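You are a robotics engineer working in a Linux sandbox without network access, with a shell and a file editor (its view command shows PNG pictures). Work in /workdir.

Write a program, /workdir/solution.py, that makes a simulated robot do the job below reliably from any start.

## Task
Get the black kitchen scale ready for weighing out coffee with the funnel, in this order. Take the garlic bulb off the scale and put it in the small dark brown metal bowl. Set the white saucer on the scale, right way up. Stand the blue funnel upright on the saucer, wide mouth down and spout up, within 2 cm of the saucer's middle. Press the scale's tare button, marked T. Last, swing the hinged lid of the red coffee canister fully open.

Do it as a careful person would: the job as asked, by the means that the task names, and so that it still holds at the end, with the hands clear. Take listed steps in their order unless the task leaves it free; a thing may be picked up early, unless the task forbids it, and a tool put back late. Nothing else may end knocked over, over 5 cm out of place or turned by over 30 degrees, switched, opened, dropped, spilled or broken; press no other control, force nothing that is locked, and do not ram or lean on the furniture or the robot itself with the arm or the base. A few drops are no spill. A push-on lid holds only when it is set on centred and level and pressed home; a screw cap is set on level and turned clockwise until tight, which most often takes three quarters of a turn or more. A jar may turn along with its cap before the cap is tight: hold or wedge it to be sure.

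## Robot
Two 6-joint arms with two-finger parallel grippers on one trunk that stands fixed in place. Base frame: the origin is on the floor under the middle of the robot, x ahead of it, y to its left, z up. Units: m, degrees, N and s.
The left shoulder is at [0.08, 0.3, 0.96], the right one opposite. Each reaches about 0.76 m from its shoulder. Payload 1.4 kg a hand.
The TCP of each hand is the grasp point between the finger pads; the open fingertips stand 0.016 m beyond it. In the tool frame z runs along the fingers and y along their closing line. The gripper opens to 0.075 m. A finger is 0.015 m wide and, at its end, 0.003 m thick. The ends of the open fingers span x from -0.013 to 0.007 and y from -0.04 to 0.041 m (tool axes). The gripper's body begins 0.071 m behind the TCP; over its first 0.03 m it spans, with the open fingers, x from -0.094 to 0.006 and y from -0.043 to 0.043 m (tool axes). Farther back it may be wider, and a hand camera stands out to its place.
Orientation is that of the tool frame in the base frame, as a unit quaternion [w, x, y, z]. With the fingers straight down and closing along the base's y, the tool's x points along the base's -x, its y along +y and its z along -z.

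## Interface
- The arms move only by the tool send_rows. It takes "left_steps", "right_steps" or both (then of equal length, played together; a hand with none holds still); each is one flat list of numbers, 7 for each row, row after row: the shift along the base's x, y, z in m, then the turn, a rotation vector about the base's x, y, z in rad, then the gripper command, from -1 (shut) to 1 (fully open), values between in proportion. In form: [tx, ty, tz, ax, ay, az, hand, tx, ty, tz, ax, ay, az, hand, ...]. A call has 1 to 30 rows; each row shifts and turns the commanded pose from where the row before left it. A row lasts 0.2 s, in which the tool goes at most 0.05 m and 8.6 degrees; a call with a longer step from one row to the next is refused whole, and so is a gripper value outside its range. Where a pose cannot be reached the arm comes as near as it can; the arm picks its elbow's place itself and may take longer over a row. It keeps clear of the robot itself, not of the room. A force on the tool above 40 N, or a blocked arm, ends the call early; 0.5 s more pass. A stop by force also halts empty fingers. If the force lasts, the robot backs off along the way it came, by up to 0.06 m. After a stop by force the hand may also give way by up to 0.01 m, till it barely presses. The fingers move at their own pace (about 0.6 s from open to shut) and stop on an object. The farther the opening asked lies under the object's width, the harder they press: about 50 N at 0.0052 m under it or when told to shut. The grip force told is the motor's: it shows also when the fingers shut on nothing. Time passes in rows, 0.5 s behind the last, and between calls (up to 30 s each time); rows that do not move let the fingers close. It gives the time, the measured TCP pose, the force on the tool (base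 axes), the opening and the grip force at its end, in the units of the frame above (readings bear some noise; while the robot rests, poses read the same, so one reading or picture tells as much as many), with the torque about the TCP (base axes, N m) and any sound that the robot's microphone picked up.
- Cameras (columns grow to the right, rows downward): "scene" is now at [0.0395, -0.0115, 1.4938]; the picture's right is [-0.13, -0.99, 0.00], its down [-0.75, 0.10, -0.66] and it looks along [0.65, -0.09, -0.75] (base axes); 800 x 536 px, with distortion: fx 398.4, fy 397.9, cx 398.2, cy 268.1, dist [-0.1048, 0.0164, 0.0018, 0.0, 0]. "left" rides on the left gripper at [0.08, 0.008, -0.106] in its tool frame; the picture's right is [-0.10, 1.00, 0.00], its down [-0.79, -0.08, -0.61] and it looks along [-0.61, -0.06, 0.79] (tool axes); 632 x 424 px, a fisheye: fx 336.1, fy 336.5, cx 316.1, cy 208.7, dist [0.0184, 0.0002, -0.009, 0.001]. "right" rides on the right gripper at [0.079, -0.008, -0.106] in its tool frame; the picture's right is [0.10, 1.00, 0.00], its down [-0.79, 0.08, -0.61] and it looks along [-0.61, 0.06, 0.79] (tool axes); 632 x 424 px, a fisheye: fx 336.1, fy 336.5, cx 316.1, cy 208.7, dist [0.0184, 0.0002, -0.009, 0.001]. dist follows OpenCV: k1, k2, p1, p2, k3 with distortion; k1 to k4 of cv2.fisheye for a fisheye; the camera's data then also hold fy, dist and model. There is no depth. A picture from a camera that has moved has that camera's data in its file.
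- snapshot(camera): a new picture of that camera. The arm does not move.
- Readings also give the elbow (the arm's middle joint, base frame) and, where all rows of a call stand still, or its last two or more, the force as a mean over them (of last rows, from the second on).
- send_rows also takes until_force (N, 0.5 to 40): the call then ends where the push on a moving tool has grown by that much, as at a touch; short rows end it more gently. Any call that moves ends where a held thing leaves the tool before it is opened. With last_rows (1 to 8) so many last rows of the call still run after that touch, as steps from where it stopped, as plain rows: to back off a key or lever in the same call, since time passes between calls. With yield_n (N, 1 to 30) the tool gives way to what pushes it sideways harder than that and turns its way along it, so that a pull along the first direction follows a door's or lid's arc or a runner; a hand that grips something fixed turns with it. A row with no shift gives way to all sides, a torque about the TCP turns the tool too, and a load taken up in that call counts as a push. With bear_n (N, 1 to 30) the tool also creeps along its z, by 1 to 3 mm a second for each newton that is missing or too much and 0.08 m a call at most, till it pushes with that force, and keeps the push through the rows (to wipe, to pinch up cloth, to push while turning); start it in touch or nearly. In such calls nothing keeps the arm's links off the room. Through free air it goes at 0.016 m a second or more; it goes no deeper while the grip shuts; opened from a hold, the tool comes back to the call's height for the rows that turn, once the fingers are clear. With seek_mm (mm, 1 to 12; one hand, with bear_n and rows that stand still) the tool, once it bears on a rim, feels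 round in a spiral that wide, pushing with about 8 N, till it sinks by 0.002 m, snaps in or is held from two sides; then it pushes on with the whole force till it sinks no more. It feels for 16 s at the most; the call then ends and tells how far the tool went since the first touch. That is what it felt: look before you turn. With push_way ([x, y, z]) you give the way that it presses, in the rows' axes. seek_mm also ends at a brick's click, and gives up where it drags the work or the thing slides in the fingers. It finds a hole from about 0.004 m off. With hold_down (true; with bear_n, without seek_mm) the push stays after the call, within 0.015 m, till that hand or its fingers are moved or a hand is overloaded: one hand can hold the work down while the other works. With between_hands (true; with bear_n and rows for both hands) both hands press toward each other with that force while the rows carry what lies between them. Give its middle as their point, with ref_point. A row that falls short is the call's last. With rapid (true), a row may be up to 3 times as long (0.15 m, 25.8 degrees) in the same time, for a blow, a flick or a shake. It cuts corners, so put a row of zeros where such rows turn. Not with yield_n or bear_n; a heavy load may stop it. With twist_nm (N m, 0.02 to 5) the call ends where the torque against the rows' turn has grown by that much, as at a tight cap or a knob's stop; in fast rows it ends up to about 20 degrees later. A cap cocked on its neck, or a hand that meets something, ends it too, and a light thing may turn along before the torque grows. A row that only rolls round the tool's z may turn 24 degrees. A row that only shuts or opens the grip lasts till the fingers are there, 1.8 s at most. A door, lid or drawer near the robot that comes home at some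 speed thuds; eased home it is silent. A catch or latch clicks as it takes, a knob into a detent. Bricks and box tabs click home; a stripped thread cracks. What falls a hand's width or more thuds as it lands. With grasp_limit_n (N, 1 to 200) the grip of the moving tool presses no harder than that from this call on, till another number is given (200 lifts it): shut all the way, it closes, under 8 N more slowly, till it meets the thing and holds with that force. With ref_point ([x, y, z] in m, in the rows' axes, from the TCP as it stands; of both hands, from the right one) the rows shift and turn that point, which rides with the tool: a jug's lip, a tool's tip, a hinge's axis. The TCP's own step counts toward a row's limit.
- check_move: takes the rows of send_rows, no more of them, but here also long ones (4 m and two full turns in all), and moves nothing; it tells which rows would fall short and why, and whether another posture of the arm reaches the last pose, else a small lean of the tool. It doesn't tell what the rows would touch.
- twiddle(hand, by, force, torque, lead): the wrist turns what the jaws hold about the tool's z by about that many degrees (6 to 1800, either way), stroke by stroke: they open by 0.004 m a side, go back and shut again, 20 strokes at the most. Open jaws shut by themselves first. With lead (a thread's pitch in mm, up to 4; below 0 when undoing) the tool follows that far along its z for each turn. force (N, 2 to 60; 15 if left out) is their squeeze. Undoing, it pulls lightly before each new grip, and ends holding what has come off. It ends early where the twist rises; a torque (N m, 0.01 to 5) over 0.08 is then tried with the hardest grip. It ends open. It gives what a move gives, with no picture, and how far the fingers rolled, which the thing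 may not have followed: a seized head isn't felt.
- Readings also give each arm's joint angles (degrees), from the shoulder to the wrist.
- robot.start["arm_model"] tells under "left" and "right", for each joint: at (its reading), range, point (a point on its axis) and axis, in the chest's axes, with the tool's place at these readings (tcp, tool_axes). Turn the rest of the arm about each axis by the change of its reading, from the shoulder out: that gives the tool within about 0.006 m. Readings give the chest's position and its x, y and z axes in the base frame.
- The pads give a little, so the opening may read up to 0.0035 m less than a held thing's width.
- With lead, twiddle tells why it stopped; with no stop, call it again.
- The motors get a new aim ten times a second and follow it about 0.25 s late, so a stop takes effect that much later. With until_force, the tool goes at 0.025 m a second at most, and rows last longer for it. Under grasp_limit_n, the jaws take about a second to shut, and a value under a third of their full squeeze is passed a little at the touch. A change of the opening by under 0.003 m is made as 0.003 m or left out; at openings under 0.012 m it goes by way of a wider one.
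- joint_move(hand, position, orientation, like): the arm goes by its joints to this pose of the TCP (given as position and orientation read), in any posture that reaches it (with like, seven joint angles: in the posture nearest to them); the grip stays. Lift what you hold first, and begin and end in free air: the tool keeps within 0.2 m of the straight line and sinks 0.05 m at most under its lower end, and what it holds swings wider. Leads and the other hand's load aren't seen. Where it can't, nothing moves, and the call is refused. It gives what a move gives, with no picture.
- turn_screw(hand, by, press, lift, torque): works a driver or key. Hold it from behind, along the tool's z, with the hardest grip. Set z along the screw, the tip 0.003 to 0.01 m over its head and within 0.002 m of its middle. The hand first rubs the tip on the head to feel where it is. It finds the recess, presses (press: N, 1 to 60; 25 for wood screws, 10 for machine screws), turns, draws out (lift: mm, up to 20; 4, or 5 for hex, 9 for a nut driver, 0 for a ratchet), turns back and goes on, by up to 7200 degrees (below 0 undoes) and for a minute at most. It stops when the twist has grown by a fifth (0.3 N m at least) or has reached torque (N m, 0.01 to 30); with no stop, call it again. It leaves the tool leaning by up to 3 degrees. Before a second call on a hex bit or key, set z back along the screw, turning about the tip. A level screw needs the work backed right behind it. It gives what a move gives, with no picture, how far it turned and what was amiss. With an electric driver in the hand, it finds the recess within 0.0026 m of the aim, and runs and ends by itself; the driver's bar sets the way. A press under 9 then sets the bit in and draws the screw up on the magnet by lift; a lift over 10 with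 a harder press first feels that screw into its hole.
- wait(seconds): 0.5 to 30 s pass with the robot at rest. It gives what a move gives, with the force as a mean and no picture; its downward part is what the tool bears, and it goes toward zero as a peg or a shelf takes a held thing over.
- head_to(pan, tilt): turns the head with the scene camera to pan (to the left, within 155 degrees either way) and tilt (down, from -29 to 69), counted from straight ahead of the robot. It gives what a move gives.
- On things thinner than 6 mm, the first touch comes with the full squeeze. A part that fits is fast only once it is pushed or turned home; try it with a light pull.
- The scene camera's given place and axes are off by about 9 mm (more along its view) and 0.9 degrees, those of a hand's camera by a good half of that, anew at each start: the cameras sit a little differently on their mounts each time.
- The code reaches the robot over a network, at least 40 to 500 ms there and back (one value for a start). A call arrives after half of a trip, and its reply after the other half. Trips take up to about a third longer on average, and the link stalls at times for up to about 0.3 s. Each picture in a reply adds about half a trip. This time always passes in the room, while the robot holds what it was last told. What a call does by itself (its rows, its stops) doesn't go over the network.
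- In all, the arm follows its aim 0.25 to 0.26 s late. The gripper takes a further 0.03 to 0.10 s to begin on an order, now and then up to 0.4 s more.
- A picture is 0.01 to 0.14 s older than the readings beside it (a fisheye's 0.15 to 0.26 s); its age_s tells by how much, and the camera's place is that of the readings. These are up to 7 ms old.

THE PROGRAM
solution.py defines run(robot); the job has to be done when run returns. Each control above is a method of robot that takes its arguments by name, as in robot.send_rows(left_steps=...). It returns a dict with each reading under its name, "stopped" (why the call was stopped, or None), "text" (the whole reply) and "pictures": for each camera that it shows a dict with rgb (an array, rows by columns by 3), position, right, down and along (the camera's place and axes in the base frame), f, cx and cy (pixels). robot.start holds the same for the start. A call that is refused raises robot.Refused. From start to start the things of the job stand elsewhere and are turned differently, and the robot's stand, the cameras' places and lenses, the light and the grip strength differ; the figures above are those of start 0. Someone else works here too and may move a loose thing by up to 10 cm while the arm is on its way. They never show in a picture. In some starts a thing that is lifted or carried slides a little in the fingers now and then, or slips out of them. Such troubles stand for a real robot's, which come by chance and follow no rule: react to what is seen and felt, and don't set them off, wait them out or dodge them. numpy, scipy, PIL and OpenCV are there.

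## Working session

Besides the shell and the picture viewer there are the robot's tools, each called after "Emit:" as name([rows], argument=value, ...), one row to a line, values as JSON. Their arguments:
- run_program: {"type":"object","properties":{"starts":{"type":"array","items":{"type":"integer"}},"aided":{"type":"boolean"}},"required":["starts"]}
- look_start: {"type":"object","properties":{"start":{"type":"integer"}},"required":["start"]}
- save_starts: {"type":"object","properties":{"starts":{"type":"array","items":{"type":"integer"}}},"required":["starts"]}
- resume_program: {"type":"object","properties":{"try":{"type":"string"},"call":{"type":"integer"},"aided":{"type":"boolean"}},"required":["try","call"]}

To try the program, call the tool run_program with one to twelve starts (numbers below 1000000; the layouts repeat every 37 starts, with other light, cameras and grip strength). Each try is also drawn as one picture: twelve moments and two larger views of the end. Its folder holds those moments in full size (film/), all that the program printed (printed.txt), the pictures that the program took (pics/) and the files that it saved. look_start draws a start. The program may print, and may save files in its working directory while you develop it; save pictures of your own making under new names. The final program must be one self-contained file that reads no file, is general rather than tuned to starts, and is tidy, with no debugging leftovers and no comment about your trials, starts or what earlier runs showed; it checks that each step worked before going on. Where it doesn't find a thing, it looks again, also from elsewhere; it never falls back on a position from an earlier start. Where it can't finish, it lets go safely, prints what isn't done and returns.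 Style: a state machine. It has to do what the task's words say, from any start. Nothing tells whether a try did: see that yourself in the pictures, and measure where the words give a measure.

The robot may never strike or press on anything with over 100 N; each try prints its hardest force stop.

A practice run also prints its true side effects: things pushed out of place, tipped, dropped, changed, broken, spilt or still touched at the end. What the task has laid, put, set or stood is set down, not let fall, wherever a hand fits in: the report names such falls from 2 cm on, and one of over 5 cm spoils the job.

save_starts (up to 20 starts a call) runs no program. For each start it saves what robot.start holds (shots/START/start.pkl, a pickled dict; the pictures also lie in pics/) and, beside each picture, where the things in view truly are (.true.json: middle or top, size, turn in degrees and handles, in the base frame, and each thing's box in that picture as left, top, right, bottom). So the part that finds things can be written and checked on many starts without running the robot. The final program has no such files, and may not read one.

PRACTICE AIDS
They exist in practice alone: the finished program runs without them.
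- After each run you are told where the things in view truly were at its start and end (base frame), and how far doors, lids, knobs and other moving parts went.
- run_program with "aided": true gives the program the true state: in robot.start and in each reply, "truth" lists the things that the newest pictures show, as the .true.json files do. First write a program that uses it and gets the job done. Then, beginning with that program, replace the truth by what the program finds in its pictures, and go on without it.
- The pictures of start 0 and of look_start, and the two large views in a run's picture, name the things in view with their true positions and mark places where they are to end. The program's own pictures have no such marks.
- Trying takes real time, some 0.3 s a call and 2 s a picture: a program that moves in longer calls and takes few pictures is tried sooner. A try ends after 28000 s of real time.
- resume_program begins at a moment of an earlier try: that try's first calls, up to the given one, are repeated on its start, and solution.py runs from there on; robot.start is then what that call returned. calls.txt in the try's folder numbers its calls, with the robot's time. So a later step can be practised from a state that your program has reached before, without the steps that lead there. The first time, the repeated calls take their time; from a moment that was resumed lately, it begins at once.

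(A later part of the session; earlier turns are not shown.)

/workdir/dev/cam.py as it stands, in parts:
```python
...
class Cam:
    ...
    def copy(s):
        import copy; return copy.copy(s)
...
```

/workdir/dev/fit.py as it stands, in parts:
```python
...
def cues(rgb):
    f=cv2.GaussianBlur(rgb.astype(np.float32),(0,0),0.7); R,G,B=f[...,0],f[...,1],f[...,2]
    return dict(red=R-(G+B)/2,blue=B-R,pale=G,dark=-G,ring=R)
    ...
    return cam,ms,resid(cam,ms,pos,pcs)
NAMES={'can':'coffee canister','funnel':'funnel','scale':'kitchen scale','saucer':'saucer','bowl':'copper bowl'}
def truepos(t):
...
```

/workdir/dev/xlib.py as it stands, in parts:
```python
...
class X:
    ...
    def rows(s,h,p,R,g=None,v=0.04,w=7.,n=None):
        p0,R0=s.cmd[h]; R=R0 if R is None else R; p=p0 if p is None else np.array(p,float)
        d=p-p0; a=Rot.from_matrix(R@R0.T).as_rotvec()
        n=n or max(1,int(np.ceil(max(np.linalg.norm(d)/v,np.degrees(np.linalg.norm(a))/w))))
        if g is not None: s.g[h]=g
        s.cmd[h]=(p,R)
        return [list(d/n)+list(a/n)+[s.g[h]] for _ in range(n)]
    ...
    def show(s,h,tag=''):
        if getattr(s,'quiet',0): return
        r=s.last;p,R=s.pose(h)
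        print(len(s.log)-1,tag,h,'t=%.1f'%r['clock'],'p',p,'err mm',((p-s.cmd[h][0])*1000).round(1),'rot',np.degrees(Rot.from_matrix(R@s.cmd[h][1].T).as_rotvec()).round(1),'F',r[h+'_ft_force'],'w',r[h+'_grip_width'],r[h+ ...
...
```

```bash
mkdir -p /workdir/src && cd /workdir/src && cat > p1_geometry.py <<'E'
"""Get a kitchen scale ready for weighing out coffee with a funnel.

Every picture is compared with shape models of the things and of the fingers. One Kalman
filter turns the edges found into the things' poses and into the errors of the arms and
cameras. The arms are steered by these corrected poses, and a state machine takes the steps
in order, checks each in a new picture and repeats what did not hold.
"""
import itertools

import cv2
import numpy as np
from scipy.ndimage import map_coordinates
from scipy.spatial import ConvexHull
from scipy.spatial.transform import Rotation

SIDES = ("left", "right")
UP = np.array([0.0, 0.0, 1.0])
DEG = np.pi / 180

# Measures in metres. A thing's own origin is the middle of its foot.
COUNTER = 0.90
WORK_AREA = ((0.25, 0.90), (-0.50, 0.50))
SCALE_SIZE = (0.22, 0.17, 0.018)
PAN = np.array([0.018, 0.0, 0.018])
DISPLAY = np.array([-0.085, -0.001, 0.018])
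DISPLAY_SIZE = (0.025, 0.061)
TARE = np.array([-0.086, -0.055, 0.021])
HINGE = np.array([0.042, 0.0, 0.087])
LID_OPEN = 105 * DEG
FULL_OPENING = 0.075
FINGERTIP = np.array([0.002, 0.0, 0.016])


# ---------------------------------------------------------------- geometry

def unit(v):
    return v / (np.linalg.norm(v, axis=-1, keepdims=True) + 1e-12)


def turn(vector):
    return cv2.Rodrigues(np.asarray(vector, float))[0]


def turn_vector(matrix):
    return Rotation.from_matrix(matrix).as_rotvec()


def attitude(heading, tilt, roll=0.0):
    """Tool axes for fingers that lean by `tilt` from straight down toward `heading`."""
    down = np.diag([-1.0, 1.0, -1.0])
    return turn(heading * UP) @ turn([0, -tilt, 0]) @ down @ turn(roll * UP)


class Pose:
    """A rigid placement. J, if given, is its shift and turn per unit of the filter's state."""

    def __init__(self, p=(0, 0, 0), R=np.eye(3), J=None):
        self.p, self.R, self.J = np.array(p, float), R, J

    def __call__(self, points):
        return np.asarray(points) @ self.R.T + self.p

    def local(self, points):
        return (np.asarray(points) - self.p) @ self.R

    def __matmul__(self, other):
        p, J = self(other.p), None
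        if self.J is not None:
            J = self.J.copy()
            J[:3] += np.cross(J[3:].T, p - self.p).T
        return Pose(p, self.R @ other.R, J)

    def inverse(self):
        return Pose(-self.p @ self.R, self.R.T)

    def shifted(self, shift):
        return Pose(self.p + shift, self.R)

    def step_to(self, other):
        return np.r_[other.p - self.p, turn_vector(other.R @ self.R.T)]

    def stepped(self, step):
        return Pose(self.p + step[:3], turn(step[3:]) @ self.R)

    def lean(self):
        return np.arccos(np.clip(self.R[2, 2], -1, 1))


def circle(radius, z, x=0.0, n=48):
    a = np.arange(n) * 2 * np.pi / n
    return np.c_[x + radius * np.cos(a), radius * np.sin(a), np.full(n, z)]


def lathe(*profile, x=0.0):
    return np.vstack([circle(radius, z, x) for radius, z in profile])


def box(xs, ys, zs):
    return np.array(list(itertools.product(xs, ys, zs)), float)


def slab(length, width, corner, zs):
    ring = circle(corner, 0.0, n=24) @ turn(7.5 * DEG * UP).T
    ring[:, :2] += np.sign(ring[:, :2]) * [length / 2 - corner, width / 2 - corner]
    return np.vstack([ring + z * UP for z in zs])


# ---------------------------------------------------------------- shape models

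class Solid:
    """A convex part. With a cue, its silhouette is looked for; it always hides and obstructs."""

    def __init__(self, points, cue=None, rough=0.0003, edge_where=None):
        self.points, self.cue, self.rough, self.edge_where = points, cue, rough, edge_where
        self.planes = np.unique(ConvexHull(points).equations.round(6), axis=0)
        self.middle = points.mean(0)

    def outline(self, eye, step):
        """Silhouette points from `eye`, about `step` radians apart, with tangent and outward."""
        ahead = unit(self.middle - eye)
        side = unit(np.cross(ahead, [0.011, 0.023, 1.0]))
        rays = self.points - eye
        depth = np.maximum(rays @ ahead, 1e-3)
        flat = np.c_[rays @ side, rays @ np.cross(ahead, side)] / depth[:, None]
        loop = cv2.convexHull((1000 * flat).astype(np.float32), returnPoints=False).ravel()
        loop = np.r_[loop, loop[0]]
        run = np.r_[0, np.cumsum(np.linalg.norm(np.diff(flat[loop], axis=0), axis=1))]
        at = np.arange(0, run[-1], max(step, run[-1] / 90))
        i = np.clip(np.searchsorted(run, at, "right") - 1, 0, len(loop) - 2)
        share = (at - run[i]) / np.maximum(run[i + 1] - run[i], 1e-9)
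        chord = self.points[loop[i + 1]] - self.points[loop[i]]
        points = self.points[loop[i]] + chord * share[:, None]
        outward = unit(np.cross(chord, points - eye))
        outward *= np.sign(np.sum(outward * (points - self.middle), 1))[:, None]
        keep = slice(None) if self.edge_where is None else self.edge_where(points)
        return points[keep], unit(chord)[keep], outward[keep]

    def gap(self, points):
        """Distance to the surface (a lower bound near corners), below zero inside."""
        return (points @ self.planes[:, :3].T + self.planes[:, 3]).max(-1)

    def entry(self, eye, points, grow):
        """Share of the way from `eye` to each point at which the ray enters; inf if it misses."""
        rate = (points - eye) @ self.planes[:, :3].T
        start = self.planes[:, :3] @ eye + self.planes[:, 3] - grow
        t = -start / np.where(abs(rate) < 1e-12, 1e-12, rate)
        enter = np.where(rate < 0, t, 0.0).max(1)
        leave = np.where(rate >= 0, t, np.inf).min(1)
        return np.where(enter < leave, enter, np.inf)


class Marking:
    """A line or a border on a surface, seen only from the side that it faces."""

    def __init__(self, points, outward, facing, cue, rough=0.0003):
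        self.points, self.cue, self.rough = points, cue, rough
        self.outward = np.broadcast_to(outward, points.shape)
        self.facing = np.broadcast_to(facing, points.shape)

    def outline(self, eye, step):
        keep = np.sum(self.facing * unit(eye - self.points), 1) > 0.2
        return self.points[keep], np.cross(self.facing, self.outward)[keep], self.outward[keep]


def display_border():
    points, outward = [], []
    for axis, sign in itertools.product((0, 1), (-1, 1)):
        out, along = sign * np.eye(3)[axis], np.eye(3)[1 - axis]
        for share in np.linspace(-0.42, 0.42, 10 - 4 * axis):
            points.append(DISPLAY + out * DISPLAY_SIZE[axis] / 2
                          + along * share * DISPLAY_SIZE[1 - axis])
            outward.append(out)
    return Marking(np.array(points), np.array(outward), UP, "bright")


def saucer_ring():
    radial, slope = circle(1.0, 0.0, n=72), 20 * DEG
    return Marking(circle(0.0642, 0.0212, n=72), radial * np.cos(slope) + UP * np.sin(slope),
                   UP * np.cos(slope) - radial * np.sin(slope), "line")


def label_ends():
    points, outward, facing = [], [], []
    for sign, z in itertools.product((-1, 1), np.linspace(0.042, 0.06, 6)):
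        radial = turn(sign * 43 * DEG * UP) @ [-1.0, 0.0, 0.0]
        points.append(0.0402 * radial + z * UP)
        outward.append(sign * np.cross(UP, radial))
        facing.append(radial)
    return Marking(np.array(points), np.array(outward), np.array(facing), "bright")


def finger(sign):
    """One finger, from the middle of its pad, in the tool's axes."""
    def part(corners, **more):
        return Solid(np.array(corners) * [1, sign, 1], **more)

    tip = [(x, y, 0.016) for x in (0.0067, -0.0046) for y in (0, 0.0029)]
    pad = [(0.0043, 0, 0), (0.0043, 0.0073, 0), (-0.0183, 0, 0)]
    waist = [(0.0085, 0, -0.03), (0.0085, 0.0126, -0.03), (-0.0468, 0.0022, -0.03)]
    root = [(x, y, -0.06) for x in (0.009, -0.094) for y in (0.002, 0.023)]
    return [part(tip + pad, cue="dark", edge_where=lambda p: p[:, 2] > 0.0005),
            part(pad + waist, cue="dark", edge_where=lambda p: abs(p[:, 2] + 0.013) < 0.0125),
            part(waist + root + [(-0.05, 0.016, -0.035)])]


SHAPES = {
    "scale": [Solid(slab(*SCALE_SIZE[:2], 0.022, (0.0135, 0.018)), "dark",
                    edge_where=lambda p: p[:, 2] > 0.0178),
              Solid(slab(0.20, 0.15, 0.02, (0.0, 0.0135))), display_border()],
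    "canister": [Solid(lathe((0.0395, 0.0015), (0.0395, 0.085)), "red"), label_ends()],
    "lid": [Solid(lathe((0.0412, -0.002), (0.0412, 0.0068), x=-HINGE[0]), "red"),
            Solid(box((-0.098, -0.08), (-0.012, 0.012), (-0.001, 0.003)))],
    "funnel": [Solid(lathe((0.0555, 0.0), (0.0555, 0.0072), (0.0083, 0.0725)), "blue"),
               Solid(lathe((0.0083, 0.0725), (0.0057, 0.125)), "blue")],
    "saucer": [Solid(lathe((0.038, 0.0), (0.07, 0.019))), saucer_ring()],
    "bowl": [Solid(lathe((0.024, 0.0), (0.041, 0.027), (0.0487, 0.06)), "dark", rough=0.0012,
                   edge_where=lambda p: p[:, 2] > 0.012)],
    "garlic": [Solid(lathe((0.017, 0.0), (0.022, 0.008), (0.018, 0.025), (0.008, 0.033)),
                     "cream", rough=0.003)],
}
FINGERS = {1: finger(1), -1: finger(-1)}
PALM = [Solid(box((-0.094, 0.009), (-0.062, 0.062), (-0.085, -0.06))),
        Solid(lathe((0.04, -0.21), (0.04, -0.085), x=-0.044))]
CAMERA_STALK = [Solid(box((-0.01, 0.08), (-0.016, 0.016), (-0.135, -0.115))),
                Solid(box((0.065, 0.105), (-0.024, 0.024), (-0.135, -0.095)))]
E
cat > p2_camera.py <<'E'


# ---------------------------------------------------------------- pictures

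class Picture:
    """One picture with its lens and with the camera's pose as the robot tells it."""

    def __init__(self, camera, data):
        self.camera = camera
        u, _, v = np.linalg.svd(np.array([data["right"], data["down"], data["along"]], float).T)
        self.told = Pose(data["position"], u @ v)
        self.focal = np.array([data["f"], data.get("fy", data["f"])], float)
        self.centre = np.array([data["cx"], data["cy"]], float)
        self.dist = np.array(data.get("dist", np.zeros(5)), float)
        self.fisheye = data.get("model") == "fisheye"
        self.rgb = self.balanced(np.asarray(data["rgb"], np.float32)[..., :3])
        self.size = np.array(self.rgb.shape[1::-1])
        red, green, blue = cv2.split(cv2.GaussianBlur(self.rgb, (0, 0), 0.7))
        self.cues = {"red": red - np.maximum(green, blue) - abs(green - blue),
                     "blue": blue - red, "bright": green, "dark": -red, "line": red,
                     "cream": 0.6 * green + 2 * np.clip(red - blue, -15, 20)}

    @staticmethod
    def balanced(rgb):
        """Take the colour cast out: most of a kitchen is grey."""
        sample = rgb[::4, ::4].reshape(-1, 3)
        high, low = sample.max(1), sample.min(1)
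        grey = sample[(low > 50) & (high < 245) & (high < 1.35 * low)]
        if len(grey) < 200:
            return rgb
        return rgb / np.median(grey / grey.mean(1, keepdims=True), axis=0).astype(np.float32)

    def pixels(self, local):
        """Where points, given in the camera's axes, show."""
        k = self.dist
        if self.fisheye:
            off = np.hypot(local[..., 0], local[..., 1]) + 1e-12
            angle = np.arctan2(off, local[..., 2])
            bent = angle * np.polyval([*k[3::-1], 1], np.minimum(angle, 1.4) ** 2)
            flat = local[..., :2] * (bent / off)[..., None]
        else:
            x, y = np.moveaxis(local[..., :2] / np.maximum(local[..., 2:], 1e-3), -1, 0)
            r2 = np.minimum(x * x + y * y, 2.5)
            gain = np.polyval([k[4], k[1], k[0], 1], r2)
            flat = np.stack([x * gain + 2 * k[2] * x * y + k[3] * (r2 + 2 * x * x),
                             y * gain + 2 * k[3] * x * y + k[2] * (r2 + 2 * y * y)], -1)
        return flat * self.focal + self.centre

    def ray(self, pixel):
        """The direction, in the camera's axes, that shows at a pixel."""
        ray = UP.copy()
        for _ in range(40):
            ray[:2] += (pixel - self.pixels(ray)) / self.focal
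        return unit(ray)

    def inside(self, pixels, margin=3):
        return np.all((pixels > margin) & (pixels < self.size - 1 - margin), -1)

    def sample(self, cue, pixels):
        return map_coordinates(self.cues[cue], [pixels[..., 1], pixels[..., 0]],
                               order=1, mode="nearest")

    def find_edges(self, cue, pixels, normals, reach):
        """How far out along each normal the best edge lies, and whether there is one."""
        steps = np.arange(-reach - 2.5, reach + 2.6, 0.5)
        line = pixels[:, None] + normals[:, None] * steps[:, None]
        side = (normals[:, ::-1] * [-1, 1])[:, None]
        profile = sum(self.sample(cue, line + k * side) for k in (-1, 0, 1)) / 3
        if cue == "line":
            flank = np.minimum(profile[:, :-8], profile[:, 8:])
            score = 2 * (0.5 * flank + 0.25 * (profile[:, :-8] + profile[:, 8:]) - profile[:, 4:-4])
        else:
            score = profile[:, 2:-6] - profile[:, 6:-2]
        steps = steps[4:-4]
        best = np.argmax(score * (1 - 0.4 * (steps / (reach + 0.5)) ** 2), 1)
        found = (best > 0) & (best < len(steps) - 1)
        best = np.clip(best, 1, len(steps) - 2)
        before, peak, after = (score[np.arange(len(best)), best + k] for k in (-1, 0, 1))
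        fine = 0.5 * (before - after) / np.minimum(before - 2 * peak + after, -1e-6)
        return steps[best] + 0.5 * np.clip(fine, -1, 1), found & (peak > 13)

    def best_shift(self, traces, reach):
        """The shift in the picture at which outlines fit best, and the share that fits there."""
        grid = np.arange(-reach, reach + 1, 2)
        shifts = np.array(list(itertools.product(grid, grid)))

        def level(cue, pixels):
            at = np.clip(np.rint(pixels).astype(int) + shifts[:, None], 0, self.size - 1)
            return self.cues[cue][at[..., 1], at[..., 0]]

        fits = []
        for trace in traces:
            cue, at, out = trace.part.cue, trace.pixels, trace.normals
            inner, outer = level(cue, at - 3.5 * out), level(cue, at + 3.5 * out)
            if cue == "line":
                line = np.min([level(cue, at + k * out) for k in (-1, 0, 1)], axis=0)
                fits.append(np.clip((inner - line) / 35, 0, 1)
                            * (abs(level(cue, at - 7 * out) - inner) < 12))
            else:
                fits.append(np.clip((inner - outer) / 55, -0.5, 1))
        fit = np.hstack(fits).mean(1)
        return shifts[np.argmax(fit)], fit.max()


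class Trace:
    """The part of one outline that a picture should show."""

    def __init__(self, name, part, pose, picture, camera, blockers):
        self.name, self.part = name, part
        eye = pose.local(camera.p)
        local, tangent, outward = part.outline(eye, 3 / picture.focal[0])
        points = pose(local)
        keep = picture.inside(picture.pixels(camera.local(points)))
        for owner, solid, place in blockers:
            if solid is part or not keep.any():
                continue
            own = owner == name
            entry = solid.entry(place.local(camera.p), place.local(points[keep]),
                                0.0004 if own else 0.002)
            if own and solid.cue == part.cue:
                keep[keep] = np.isinf(entry)
            elif not own:
                keep[keep] = entry > 1 - 0.012 / np.linalg.norm(points[keep] - camera.p, axis=1)
        self.local, points = local[keep], points[keep]
        self.pixels = picture.pixels(camera.local(points))
        slopes = np.stack([picture.pixels(camera.local(points + 1e-5 * axis)) - self.pixels
                           for axis in np.eye(3)], -1) / 1e-5
        along = np.einsum("nij,nj->ni", slopes, tangent[keep] @ pose.R.T)
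        out = np.einsum("nij,nj->ni", slopes, outward[keep] @ pose.R.T)
        self.normals = unit(along[:, ::-1] * [-1, 1])
        self.normals *= np.sign(np.sum(self.normals * out, 1))[:, None]
        push = np.einsum("ni,nij->nj", self.normals, slopes)
        self.sigma = np.hypot(0.4, part.rough * np.linalg.norm(push, axis=1))
        self.rows = sum(sign * np.c_[push, np.cross(points - frame.p, push)] @ frame.J
                        for sign, frame in ((1, pose), (-1, camera)))
E
cat > p3_world.py <<'E'


# ---------------------------------------------------------------- arms

class Chain:
    """An arm's joints, from the robot's own model."""

    MOVING = [0, 1, 3, 4, 5, 6]

    def __init__(self, start, side):
        model = start["arm_model"][side]
        chest = Pose(start["chest position"], np.array(start["chest axes"], float).T)
        self.at = np.array(model["at"])[self.MOVING] * DEG
        self.limits = np.array(model["range"])[self.MOVING] * DEG
        self.points = chest(np.array(model["point"])[self.MOVING])
        self.axes = unit(np.array(model["axis"], float)[self.MOVING] @ chest.R.T)
        self.tool = chest @ Pose(model["tcp"], np.array(model["tool_axes"], float).T)

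    def forward(self, angles):
        """The tool's pose, the joints' places, and the tool's twist per turn of each joint."""
        moved, points, axes = Pose(), [], []
        for point, axis, change in zip(self.points, self.axes, angles - self.at):
            points.append(moved(point))
            axes.append(moved.R @ axis)
            R = turn(axis * change)
            moved = moved @ Pose(point - R @ point, R)
        tool, points, axes = moved @ self.tool, np.array(points), np.array(axes)
        return tool, points, np.vstack([np.cross(axes, tool.p - points).T, axes.T])

    def solve(self, goal, angles):
        """Joint angles for a pose, searched from the given ones, and the distance left."""
        weight = np.array([1, 1, 1, 0.2, 0.2, 0.2])
        low, high = self.limits[:, 0] + 2 * DEG, self.limits[:, 1] - 2 * DEG
        low[2] = STRAIGHTEST_ELBOW
        for _ in range(25):
            tool, _, jacobian = self.forward(angles)
            miss = tool.step_to(goal) * weight
            if np.linalg.norm(miss) < 3e-4:
                break
            jacobian = jacobian * weight[:, None]
            change = jacobian.T @ np.linalg.solve(jacobian @ jacobian.T + 5e-5 * np.eye(6), miss)
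            angles = np.clip(angles + change / max(1, abs(change).max() / 0.4), low, high)
        return angles, np.linalg.norm(miss)

    def error_modes(self, angles):
        """The tool's twist per unit of: joint offsets, sag, foot offset, hand offset, play."""
        tool, points, jacobian = self.forward(angles)
        masses = [(1, 1.4, points[1:3].mean(0)), (2, 1.0, points[2:4].mean(0)),
                  (4, 0.8, points[4]), (5, 0.7, (points[5] + tool.p) / 2)]
        load = [sum(jacobian[3:, j] @ np.cross(at - points[j], -9.8 * mass * UP)
                    for last, mass, at in masses if last >= j) for j in range(6)]
        foot = np.eye(6)
        foot[:3, 3:] = np.cross(np.eye(3), tool.p - points[0]).T
        return np.hstack([jacobian, jacobian * load, foot, np.kron(np.eye(2), tool.R), np.eye(6)])


def spread(shift, degrees):
    return np.r_[np.broadcast_to(shift, 3), np.broadcast_to(degrees, 3) * DEG]


STRAIGHTEST_ELBOW = 24 * DEG
ARM_SPREAD = np.r_[np.full(6, 2.5 * DEG), np.array([0, 0.15, 0.25, 0.6, 0.6, 0.6]) * DEG,
                   spread(0.012, 0.8), spread(0.002, 0.5)]
PLAY_SPREAD = spread(0.0012, 0.25)


# ---------------------------------------------------------------- what is known

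class World:
    """The filter: poses of the things, errors of the arms and of the cameras."""

    def __init__(self, start):
        self.chains = {side: Chain(start, side) for side in SIDES}
        sizes = {name: 6 for name in [*SHAPES, "scene camera"]}
        for side in SIDES:
            sizes.update({side: len(ARM_SPREAD), side + " play": 6, side + " camera": 6})
        ends = np.cumsum(list(sizes.values()))
        self.slots = {name: slice(end - n, end) for (name, n), end in zip(sizes.items(), ends)}
        self.x, self.P = np.zeros(ends[-1]), np.zeros((ends[-1], ends[-1]))
        self.forget("scene camera", spread([0.005, 0.005, 0.012], 0.6))
        for side in SIDES:
            self.forget(side, ARM_SPREAD)
            self.forget(side + " play", PLAY_SPREAD)
            self.forget(side + " camera", spread([0.003, 0.003, 0.007], 0.35))
        self.places = {}
        self.readings = start
        self.pictured_at = {side: self.angles(side) for side in SIDES}

    def angles(self, side):
        return np.array(self.readings[side + "_joint angles"])[Chain.MOVING] * DEG

    def opening(self, side):
        return self.readings[side + "_grip_width"]

    def told_tool(self, side):
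        w, x, y, z = self.readings[side + "_orientation"]
        return Pose(self.readings[side + "_position"], Rotation.from_quat([x, y, z, w]).as_matrix())

    def error_jacobian(self, side, angles):
        J = np.zeros((6, len(self.x)))
        both = np.r_[self.slots[side], self.slots[side + " play"]]
        J[:, both] = self.chains[side].error_modes(angles)
        return J

    def tool(self, side):
        """Where a tool truly is."""
        J = self.error_jacobian(side, self.angles(side))
        pose = self.told_tool(side).stepped(J @ self.x)
        return Pose(pose.p, pose.R, J)

    def command_for(self, side, goal, angles):
        """The pose to be read when the tool is truly at `goal`, its joints, and the miss."""
        for _ in range(2):
            told = goal.stepped(-self.error_jacobian(side, angles) @ self.x)
            before = angles
            angles, miss = self.chains[side].solve(told, angles)
            if abs(angles - before).max() < 3 * DEG:
                break
        return told, angles, miss

    def forget(self, slot, sigma):
        s = self.slots[slot]
        self.x[s], self.P[s, :], self.P[:, s] = 0, 0, 0
        self.loosen(slot, sigma)

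    def loosen(self, slot, sigma):
        s = self.slots[slot]
        self.P[s, s] += np.diag(np.square(sigma))

    def put(self, name, pose, sigma, parent=None):
        """Take a thing to be at a pose: in the room, in a hand or on another thing."""
        self.places[name] = (parent, pose)
        self.forget(name, sigma)

    def drop(self, name):
        self.places.pop(name, None)

    def corrected(self, parent, rest, slot):
        s = self.slots[slot]
        pose = parent @ rest.stepped(self.x[s])
        pose.J = np.zeros((6, len(self.x))) if pose.J is None else pose.J
        pose.J[:, s] += np.kron(np.eye(2), parent.R)
        return pose

    def pose(self, name):
        parent, rest = self.places[name]
        frame = self.tool(parent) if parent in SIDES else self.pose(parent) if parent else Pose()
        return self.corrected(frame, rest, name)

    def held_by(self, side):
        return next((name for name, (parent, _) in self.places.items() if parent == side), None)

    def camera(self, picture):
        told, side = picture.told, picture.camera
        if side in SIDES:
            told = self.tool(side) @ (self.told_tool(side).inverse() @ told)
        return self.corrected(told, Pose(), side + " camera")

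    def bodies(self, picture):
        """All that may show in a picture: (name, parts, pose)."""
        found = [(name, SHAPES[name], self.pose(name)) for name in self.places]
        for side in SIDES:
            tool = self.tool(side)
            for sign, parts in FINGERS.items():
                pad = Pose([0, sign * self.opening(side) / 2, 0])
                found.append((f"{side} finger {sign}", parts, tool @ pad))
            found.append((side, PALM if side == picture.camera else PALM + CAMERA_STALK, tool))
            if side != picture.camera:
                joints = self.chains[side].forward(self.angles(side))[1]
                cube = box(*[(-0.04, 0.04)] * 3)
                links = [Solid(np.vstack([joints[i] + cube, joints[i + 1] + cube]))
                         for i in (1, 2, 3)]
                found.append((side, links, Pose()))
        return found

    def traces(self, picture, names, alone=False):
        camera, bodies = self.camera(picture), self.bodies(picture)
        family = {"lid": "canister"}
        blockers = [(family.get(name, name), part, pose) for name, parts, pose in bodies
                    for part in parts if isinstance(part, Solid) and (name in names or not alone)]
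        found = {}
        for name, parts, pose in bodies:
            if name in names:
                traces = [Trace(family.get(name, name), part, pose, picture, camera, blockers)
                          for part in parts if part.cue]
                found[name] = [trace for trace in traces if len(trace.pixels) > 1]
        return found

    def fit(self, picture, names, shifts):
        """Refine the state by the edges of the named bodies. Gives each one's share of fitting
        edge points, or None where too little of it is in view."""
        prior, P = self.x.copy(), self.P
        shares = {}
        for round_, shrink in enumerate((1, 0.7, 0.45, 0.3, 0.15, 0.05, 0)):
            info, pull = np.zeros_like(P), np.zeros_like(prior)
            for name, traces in self.traces(picture, names).items():
                fitting = []
                for trace in traces:
                    doubt = np.sqrt(np.einsum("ni,ij,nj->n", trace.rows, self.P, trace.rows).max())
                    reach = max(min(2.5 * doubt, 16 if shifts else 24) * shrink,
                                2.5, 2.5 * trace.sigma.mean())
                    shift = shifts.get(name, np.zeros(2)) * (round_ == 0)
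                    off, found = picture.find_edges(trace.part.cue, trace.pixels + shift,
                                                    trace.normals, reach)
                    weight = found / (1 + (off / np.maximum(1.5 * trace.sigma, reach / 4)) ** 2)
                    weight /= (trace.sigma ** 2 + (reach / 8) ** 2) * max(1, len(off) / 12)
                    off = off + trace.normals @ shift
                    info += trace.rows.T @ (trace.rows * weight[:, None])
                    pull += trace.rows.T @ (weight * (off + trace.rows @ (self.x - prior)))
                    fitting.extend(found & (abs(off) < 2.5 * trace.sigma))
                shares[name] = np.mean(fitting) if len(fitting) >= 10 else None
            P = np.linalg.solve(np.eye(len(prior)) + self.P @ info, self.P)
            self.x = prior + P @ pull
        self.P = (P + P.T) / 2
        return shares

    def observe(self, picture, names=None):
        """Learn from a picture. Tells for each thing if it is there: True, False or None."""
        names = set(self.places if names is None else names)
        for side in SIDES:
            angles, s = self.angles(side), self.slots[side + " play"]
            kept = np.exp(-abs(angles - self.pictured_at[side]).max() / (25 * DEG))
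            self.pictured_at[side] = angles
            self.x[s] *= kept
            self.P[s, :] *= kept
            self.P[:, s] *= kept
            self.loosen(side + " play", PLAY_SPREAD * np.sqrt(1 - kept ** 2))
            if side == picture.camera and self.opening(side) > 0.06 and not self.held_by(side):
                names |= {f"{side} finger {sign}" for sign in FINGERS}
        shifts = {}
        for name, traces in self.traces(picture, names).items():
            doubt = max((np.einsum("ni,ij,nj->n", t.rows, self.P, t.rows).max() for t in traces),
                        default=0) ** 0.5
            if doubt > 6 and sum(len(t.pixels) for t in traces) >= 20:
                shift, fit = picture.best_shift(traces, int(min(3 * doubt, 60)))
                if fit > 0.45:
                    shifts[name] = shift
        before, verdict = (self.x.copy(), self.P), dict.fromkeys(self.places)
        while names:
            shares = {n: s for n, s in self.fit(picture, names, shifts).items() if s is not None}
            worst = min(shares, key=shares.get, default=None)
            if worst is not None and shares[worst] >= 0.5:
                verdict.update(dict.fromkeys(shares, True))
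                break
            self.x, self.P = before[0].copy(), before[1]
            if worst is None:
                break
            names.remove(worst)
            verdict[worst] = False
        return verdict

    def search(self, picture, name, height, around=None, lean=0.0):
        """Look all over the work area, or near a place, for a thing with its foot at a height."""
        spots = itertools.product(*(np.arange(low, high + 0.01, 0.08) for low, high in WORK_AREA))
        spots = [np.r_[s, height] for s in spots
                 if around is None or np.hypot(*(s - around[:2])) < 0.13]
        camera, part = self.camera(picture), SHAPES[name][0]
        self.forget(name, np.zeros(6))
        guesses = []
        for spot in spots:
            self.places[name] = (None, Pose(spot))
            traces = self.traces(picture, {name}, alone=True)[name]
            if sum(len(t.pixels) for t in traces) < 15:
                continue
            middle = camera.local(spot + part.middle)
            shift, fit = picture.best_shift(traces, int(0.05 * picture.focal[0] / middle[2]))
            ray = camera.R @ picture.ray(picture.pixels(middle) + shift)
            at = camera.p + ray * (height + part.middle[2] - camera.p[2]) / ray[2]
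            guesses.append((fit, np.r_[at[:2], height]))
        guesses.sort(key=lambda guess: -guess[0])
        return guesses
E
cat > /workdir/dev/build.sh <<'E'
cat /workdir/src/p[0-9]_*.py > /workdir/dev/core.py
E
sh /workdir/dev/build.sh; cd /workdir/dev; cat > t8.py <<'E'
import pickle,json,time,sys
from core import *
np.set_printoptions(precision=1,suppress=True,linewidth=170)
N={'canister':'coffee canister','funnel':'funnel','scale':'kitchen scale','saucer':'saucer','bowl':'copper bowl','garlic':'garlic'}
for s in range(0,37,3):
    st=pickle.load(open(f'../shots/{s}/start.pkl','rb')); T={o['name']:o for o in json.load(open(f'../shots/{s}/pics/000_scene.true.json'))['things']}
    w=World(st); pic=Picture('scene',st['pictures']['scene']); t0=time.time(); out=''
    for n in N:
        g=w.search(pic,n,0.918 if n=='garlic' else 0.9); w.drop(n); tp=np.array(T[N[n]]['centre'][:2])
        good=[f for f,p in g if np.hypot(*(p[:2]-tp))<0.045]; bad=[f for f,p in g if np.hypot(*(p[:2]-tp))>=0.045]
        out+=' %s %.2f/%.2f'%(n[:4],max(good,default=0),max(bad))
    print(s,out,'%.1fs'%(time.time()-t0))
E
python3 t8.py
```

```text
0  cani 0.72/0.89 funn 0.97/0.97 scal 0.96/0.59 sauc 0.87/0.57 bowl 0.99/0.77 garl 1.00/0.76 4.8s
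3  cani 0.99/0.38 funn 0.97/0.34 scal 0.99/0.54 sauc 0.99/0.47 bowl 0.91/0.66 garl 1.00/0.65 5.6s
6  cani 0.96/0.35 funn 0.97/0.32 scal 0.98/0.67 sauc 0.79/0.54 bowl 0.85/0.84 garl 1.00/0.69 5.0s
9  cani 0.98/0.38 funn 0.97/0.32 scal 0.99/0.52 sauc 0.95/0.66 bowl 0.59/0.80 garl 0.98/0.64 5.1s
12  cani 0.98/0.40 funn 0.98/0.31 scal 0.98/0.54 sauc 0.63/0.50 bowl 0.98/0.83 garl 1.00/0.74 4.7s
15  cani 0.99/0.37 funn 0.97/0.52 scal 0.90/0.47 sauc 0.74/0.61 bowl 0.97/0.81 garl 0.93/0.76 5.4s
18  cani 0.96/0.38 funn 0.97/0.68 scal 0.99/0.65 sauc 0.68/0.61 bowl 0.95/0.82 garl 1.00/0.69 5.0s
21  cani 1.00/0.39 funn 0.97/0.32 scal 0.94/0.48 sauc 0.79/0.52 bowl 0.63/0.76 garl 1.00/0.72 5.4s
24  cani 0.97/0.35 funn 0.97/0.35 scal 0.98/0.59 sauc 0.87/0.46 bowl 0.96/0.77 garl 0.98/0.64 5.3s
27  cani 0.97/0.38 funn 0.98/0.34 scal 0.90/0.52 sauc 0.94/0.51 bowl 0.99/0.87 garl 1.00/0.71 4.2s
30  cani 0.96/0.36 funn 0.94/0.38 scal 0.99/0.55 sauc 0.96/0.52 bowl 0.91/0.77 garl 1.00/0.68 4.1s
33  cani 0.95/0.37 funn 0.98/0.35 scal 0.98/0.52 sauc 0.78/0.51 bowl 0.98/0.84 garl 1.00/0.69 4.1s
36  cani 0.97/0.36 funn 0.97/0.32 scal 0.99/0.48 sauc 0.85/0.58 bowl 0.90/0.80 garl 1.00/0.67 4.7s
```

```bash
cd /workdir; ls; ls dev src runs; cat dev/build.sh; cat src/p1_geometry.py
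```

```text
dev
pics
runs
shots
solution.py
src
start0
summ.py
dev:
__pycache__
build.sh
cam.py
core.py
fit.py
kin.py
loc.pkl
loc2.pkl
mont.py
t1.py
t2.py
t3.py
t4.py
t5.py
t6.py
t7.py
t8.py
xlib.py

runs:
003_start0
004_start0
004_start1
004_start4
005_start0
005_start1
006_start0
007_start0

src:
p1_geometry.py
p2_camera.py
p3_world.py
cat /workdir/src/p[0-9]_*.py > /workdir/dev/core.py
"""Get a kitchen scale ready for weighing out coffee with a funnel.

Every picture is compared with shape models of the things and of the fingers. One Kalman
filter turns the edges found into the things' poses and into the errors of the arms and
cameras. The arms are steered by these corrected poses, and a state machine takes the steps
in order, checks each in a new picture and repeats what did not hold.
"""
import itertools

import cv2
import numpy as np
from scipy.ndimage import map_coordinates
from scipy.spatial import ConvexHull
from scipy.spatial.transform import Rotation

SIDES = ("left", "right")
UP = np.array([0.0, 0.0, 1.0])
DEG = np.pi / 180

# Measures in metres. A thing's own origin is the middle of its foot.
COUNTER = 0.90
WORK_AREA = ((0.25, 0.90), (-0.50, 0.50))
SCALE_SIZE = (0.22, 0.17, 0.018)
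PAN = np.array([0.018, 0.0, 0.018])
DISPLAY = np.array([-0.085, -0.001, 0.018])
DISPLAY_SIZE = (0.025, 0.061)
TARE = np.array([-0.086, -0.055, 0.021])
HINGE = np.array([0.042, 0.0, 0.087])
LID_OPEN = 105 * DEG
FULL_OPENING = 0.075
FINGERTIP = np.array([0.002, 0.0, 0.016])


# ---------------------------------------------------------------- geometry

def unit(v):
    return v / (np.linalg.norm(v, axis=-1, keepdims=True) + 1e-12)


def turn(vector):
    return cv2.Rodrigues(np.asarray(vector, float))[0]


def turn_vector(matrix):
    return Rotation.from_matrix(matrix).as_rotvec()


def attitude(heading, tilt, roll=0.0):
    """Tool axes for fingers that lean by `tilt` from straight down toward `heading`."""
    down = np.diag([-1.0, 1.0, -1.0])
    return turn(heading * UP) @ turn([0, -tilt, 0]) @ down @ turn(roll * UP)


class Pose:
    """A rigid placement. J, if given, is its shift and turn per unit of the filter's state."""

    def __init__(self, p=(0, 0, 0), R=np.eye(3), J=None):
        self.p, self.R, self.J = np.array(p, float), R, J

    def __call__(self, points):
        return np.asarray(points) @ self.R.T + self.p

    def local(self, points):
        return (np.asarray(points) - self.p) @ self.R

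    def __matmul__(self, other):
        p, J = self(other.p), None
        if self.J is not None:
            J = self.J.copy()
            J[:3] += np.cross(J[3:].T, p - self.p).T
        return Pose(p, self.R @ other.R, J)

    def inverse(self):
        return Pose(-self.p @ self.R, self.R.T)

    def shifted(self, shift):
        return Pose(self.p + shift, self.R)

    def step_to(self, other):
        return np.r_[other.p - self.p, turn_vector(other.R @ self.R.T)]

    def stepped(self, step):
        return Pose(self.p + step[:3], turn(step[3:]) @ self.R)

    def lean(self):
        return np.arccos(np.clip(self.R[2, 2], -1, 1))


def circle(radius, z, x=0.0, n=48):
    a = np.arange(n) * 2 * np.pi / n
    return np.c_[x + radius * np.cos(a), radius * np.sin(a), np.full(n, z)]


def lathe(*profile, x=0.0):
    return np.vstack([circle(radius, z, x) for radius, z in profile])


def box(xs, ys, zs):
    return np.array(list(itertools.product(xs, ys, zs)), float)


def slab(length, width, corner, zs):
    ring = circle(corner, 0.0, n=24) @ turn(7.5 * DEG * UP).T
    ring[:, :2] += np.sign(ring[:, :2]) * [length / 2 - corner, width / 2 - corner]
    return np.vstack([ring + z * UP for z in zs])


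# ---------------------------------------------------------------- shape models

class Solid:
    """A convex part. With a cue, its silhouette is looked for; it always hides and obstructs."""

    def __init__(self, points, cue=None, rough=0.0003, edge_where=None):
        self.points, self.cue, self.rough, self.edge_where = points, cue, rough, edge_where
        self.planes = np.unique(ConvexHull(points).equations.round(6), axis=0)
        self.middle = points.mean(0)

    def outline(self, eye, step):
        """Silhouette points from `eye`, about `step` radians apart, with tangent and outward."""
        ahead = unit(self.middle - eye)
        side = unit(np.cross(ahead, [0.011, 0.023, 1.0]))
        rays = self.points - eye
        depth = np.maximum(rays @ ahead, 1e-3)
        flat = np.c_[rays @ side, rays @ np.cross(ahead, side)] / depth[:, None]
        loop = cv2.convexHull((1000 * flat).astype(np.float32), returnPoints=False).ravel()
        loop = np.r_[loop, loop[0]]
        run = np.r_[0, np.cumsum(np.linalg.norm(np.diff(flat[loop], axis=0), axis=1))]
        at = np.arange(0, run[-1], max(step, run[-1] / 90))
        i = np.clip(np.searchsorted(run, at, "right") - 1, 0, len(loop) - 2)
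        share = (at - run[i]) / np.maximum(run[i + 1] - run[i], 1e-9)
        chord = self.points[loop[i + 1]] - self.points[loop[i]]
        points = self.points[loop[i]] + chord * share[:, None]
        outward = unit(np.cross(chord, points - eye))
        outward *= np.sign(np.sum(outward * (points - self.middle), 1))[:, None]
        keep = slice(None) if self.edge_where is None else self.edge_where(points)
        return points[keep], unit(chord)[keep], outward[keep]

    def gap(self, points):
        """Distance to the surface (a lower bound near corners), below zero inside."""
        return (points @ self.planes[:, :3].T + self.planes[:, 3]).max(-1)

    def entry(self, eye, points, grow):
        """Share of the way from `eye` to each point at which the ray enters; inf if it misses."""
        rate = (points - eye) @ self.planes[:, :3].T
        start = self.planes[:, :3] @ eye + self.planes[:, 3] - grow
        t = -start / np.where(abs(rate) < 1e-12, 1e-12, rate)
        enter = np.where(rate < 0, t, 0.0).max(1)
        leave = np.where(rate >= 0, t, np.inf).min(1)
        return np.where(enter < leave, enter, np.inf)


class Marking:
    """A line or a border on a surface, seen only from the side that it faces."""

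    def __init__(self, points, outward, facing, cue, rough=0.0003):
        self.points, self.cue, self.rough = points, cue, rough
        self.outward = np.broadcast_to(outward, points.shape)
        self.facing = np.broadcast_to(facing, points.shape)

    def outline(self, eye, step):
        keep = np.sum(self.facing * unit(eye - self.points), 1) > 0.2
        return self.points[keep], np.cross(self.facing, self.outward)[keep], self.outward[keep]


def display_border():
    points, outward = [], []
    for axis, sign in itertools.product((0, 1), (-1, 1)):
        out, along = sign * np.eye(3)[axis], np.eye(3)[1 - axis]
        for share in np.linspace(-0.42, 0.42, 10 - 4 * axis):
            points.append(DISPLAY + out * DISPLAY_SIZE[axis] / 2
                          + along * share * DISPLAY_SIZE[1 - axis])
            outward.append(out)
    return Marking(np.array(points), np.array(outward), UP, "bright")


def saucer_ring():
    radial, slope = circle(1.0, 0.0, n=72), 20 * DEG
    return Marking(circle(0.0642, 0.0212, n=72), radial * np.cos(slope) + UP * np.sin(slope),
                   UP * np.cos(slope) - radial * np.sin(slope), "line")


def label_ends():
    points, outward, facing = [], [], []
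    for sign, z in itertools.product((-1, 1), np.linspace(0.042, 0.06, 6)):
        radial = turn(sign * 43 * DEG * UP) @ [-1.0, 0.0, 0.0]
        points.append(0.0402 * radial + z * UP)
        outward.append(sign * np.cross(UP, radial))
        facing.append(radial)
    return Marking(np.array(points), np.array(outward), np.array(facing), "bright")


def finger(sign):
    """One finger, from the middle of its pad, in the tool's axes."""
    def part(corners, **more):
        return Solid(np.array(corners) * [1, sign, 1], **more)

    tip = [(x, y, 0.016) for x in (0.0067, -0.0046) for y in (0, 0.0029)]
    pad = [(0.0043, 0, 0), (0.0043, 0.0073, 0), (-0.0183, 0, 0)]
    waist = [(0.0085, 0, -0.03), (0.0085, 0.0126, -0.03), (-0.0468, 0.0022, -0.03)]
    root = [(x, y, -0.06) for x in (0.009, -0.094) for y in (0.002, 0.023)]
    return [part(tip + pad, cue="dark", edge_where=lambda p: p[:, 2] > 0.0005),
            part(pad + waist, cue="dark", edge_where=lambda p: abs(p[:, 2] + 0.013) < 0.0125),
            part(waist + root + [(-0.05, 0.016, -0.035)])]


SHAPES = {
    "scale": [Solid(slab(*SCALE_SIZE[:2], 0.022, (0.0135, 0.018)), "dark",
                    edge_where=lambda p: p[:, 2] > 0.0178),
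              Solid(slab(0.20, 0.15, 0.02, (0.0, 0.0135))), display_border()],
    "canister": [Solid(lathe((0.0395, 0.0015), (0.0395, 0.085)), "red"), label_ends()],
    "lid": [Solid(lathe((0.0412, -0.002), (0.0412, 0.0068), x=-HINGE[0]), "red"),
            Solid(box((-0.098, -0.08), (-0.012, 0.012), (-0.001, 0.003)))],
    "funnel": [Solid(lathe((0.0555, 0.0), (0.0555, 0.0072), (0.0083, 0.0725)), "blue"),
               Solid(lathe((0.0083, 0.0725), (0.0057, 0.125)), "blue")],
    "saucer": [Solid(lathe((0.038, 0.0), (0.07, 0.019))), saucer_ring()],
    "bowl": [Solid(lathe((0.024, 0.0), (0.041, 0.027), (0.0487, 0.06)), "dark", rough=0.0012,
                   edge_where=lambda p: p[:, 2] > 0.012)],
    "garlic": [Solid(lathe((0.017, 0.0), (0.022, 0.008), (0.018, 0.025), (0.008, 0.033)),
                     "cream", rough=0.003)],
}
FINGERS = {1: finger(1), -1: finger(-1)}
PALM = [Solid(box((-0.094, 0.009), (-0.062, 0.062), (-0.085, -0.06))),
        Solid(lathe((0.04, -0.21), (0.04, -0.085), x=-0.044))]
CAMERA_STALK = [Solid(box((-0.01, 0.08), (-0.016, 0.016), (-0.135, -0.115))),
                Solid(box((0.065, 0.105), (-0.024, 0.024), (-0.135, -0.095)))]
```

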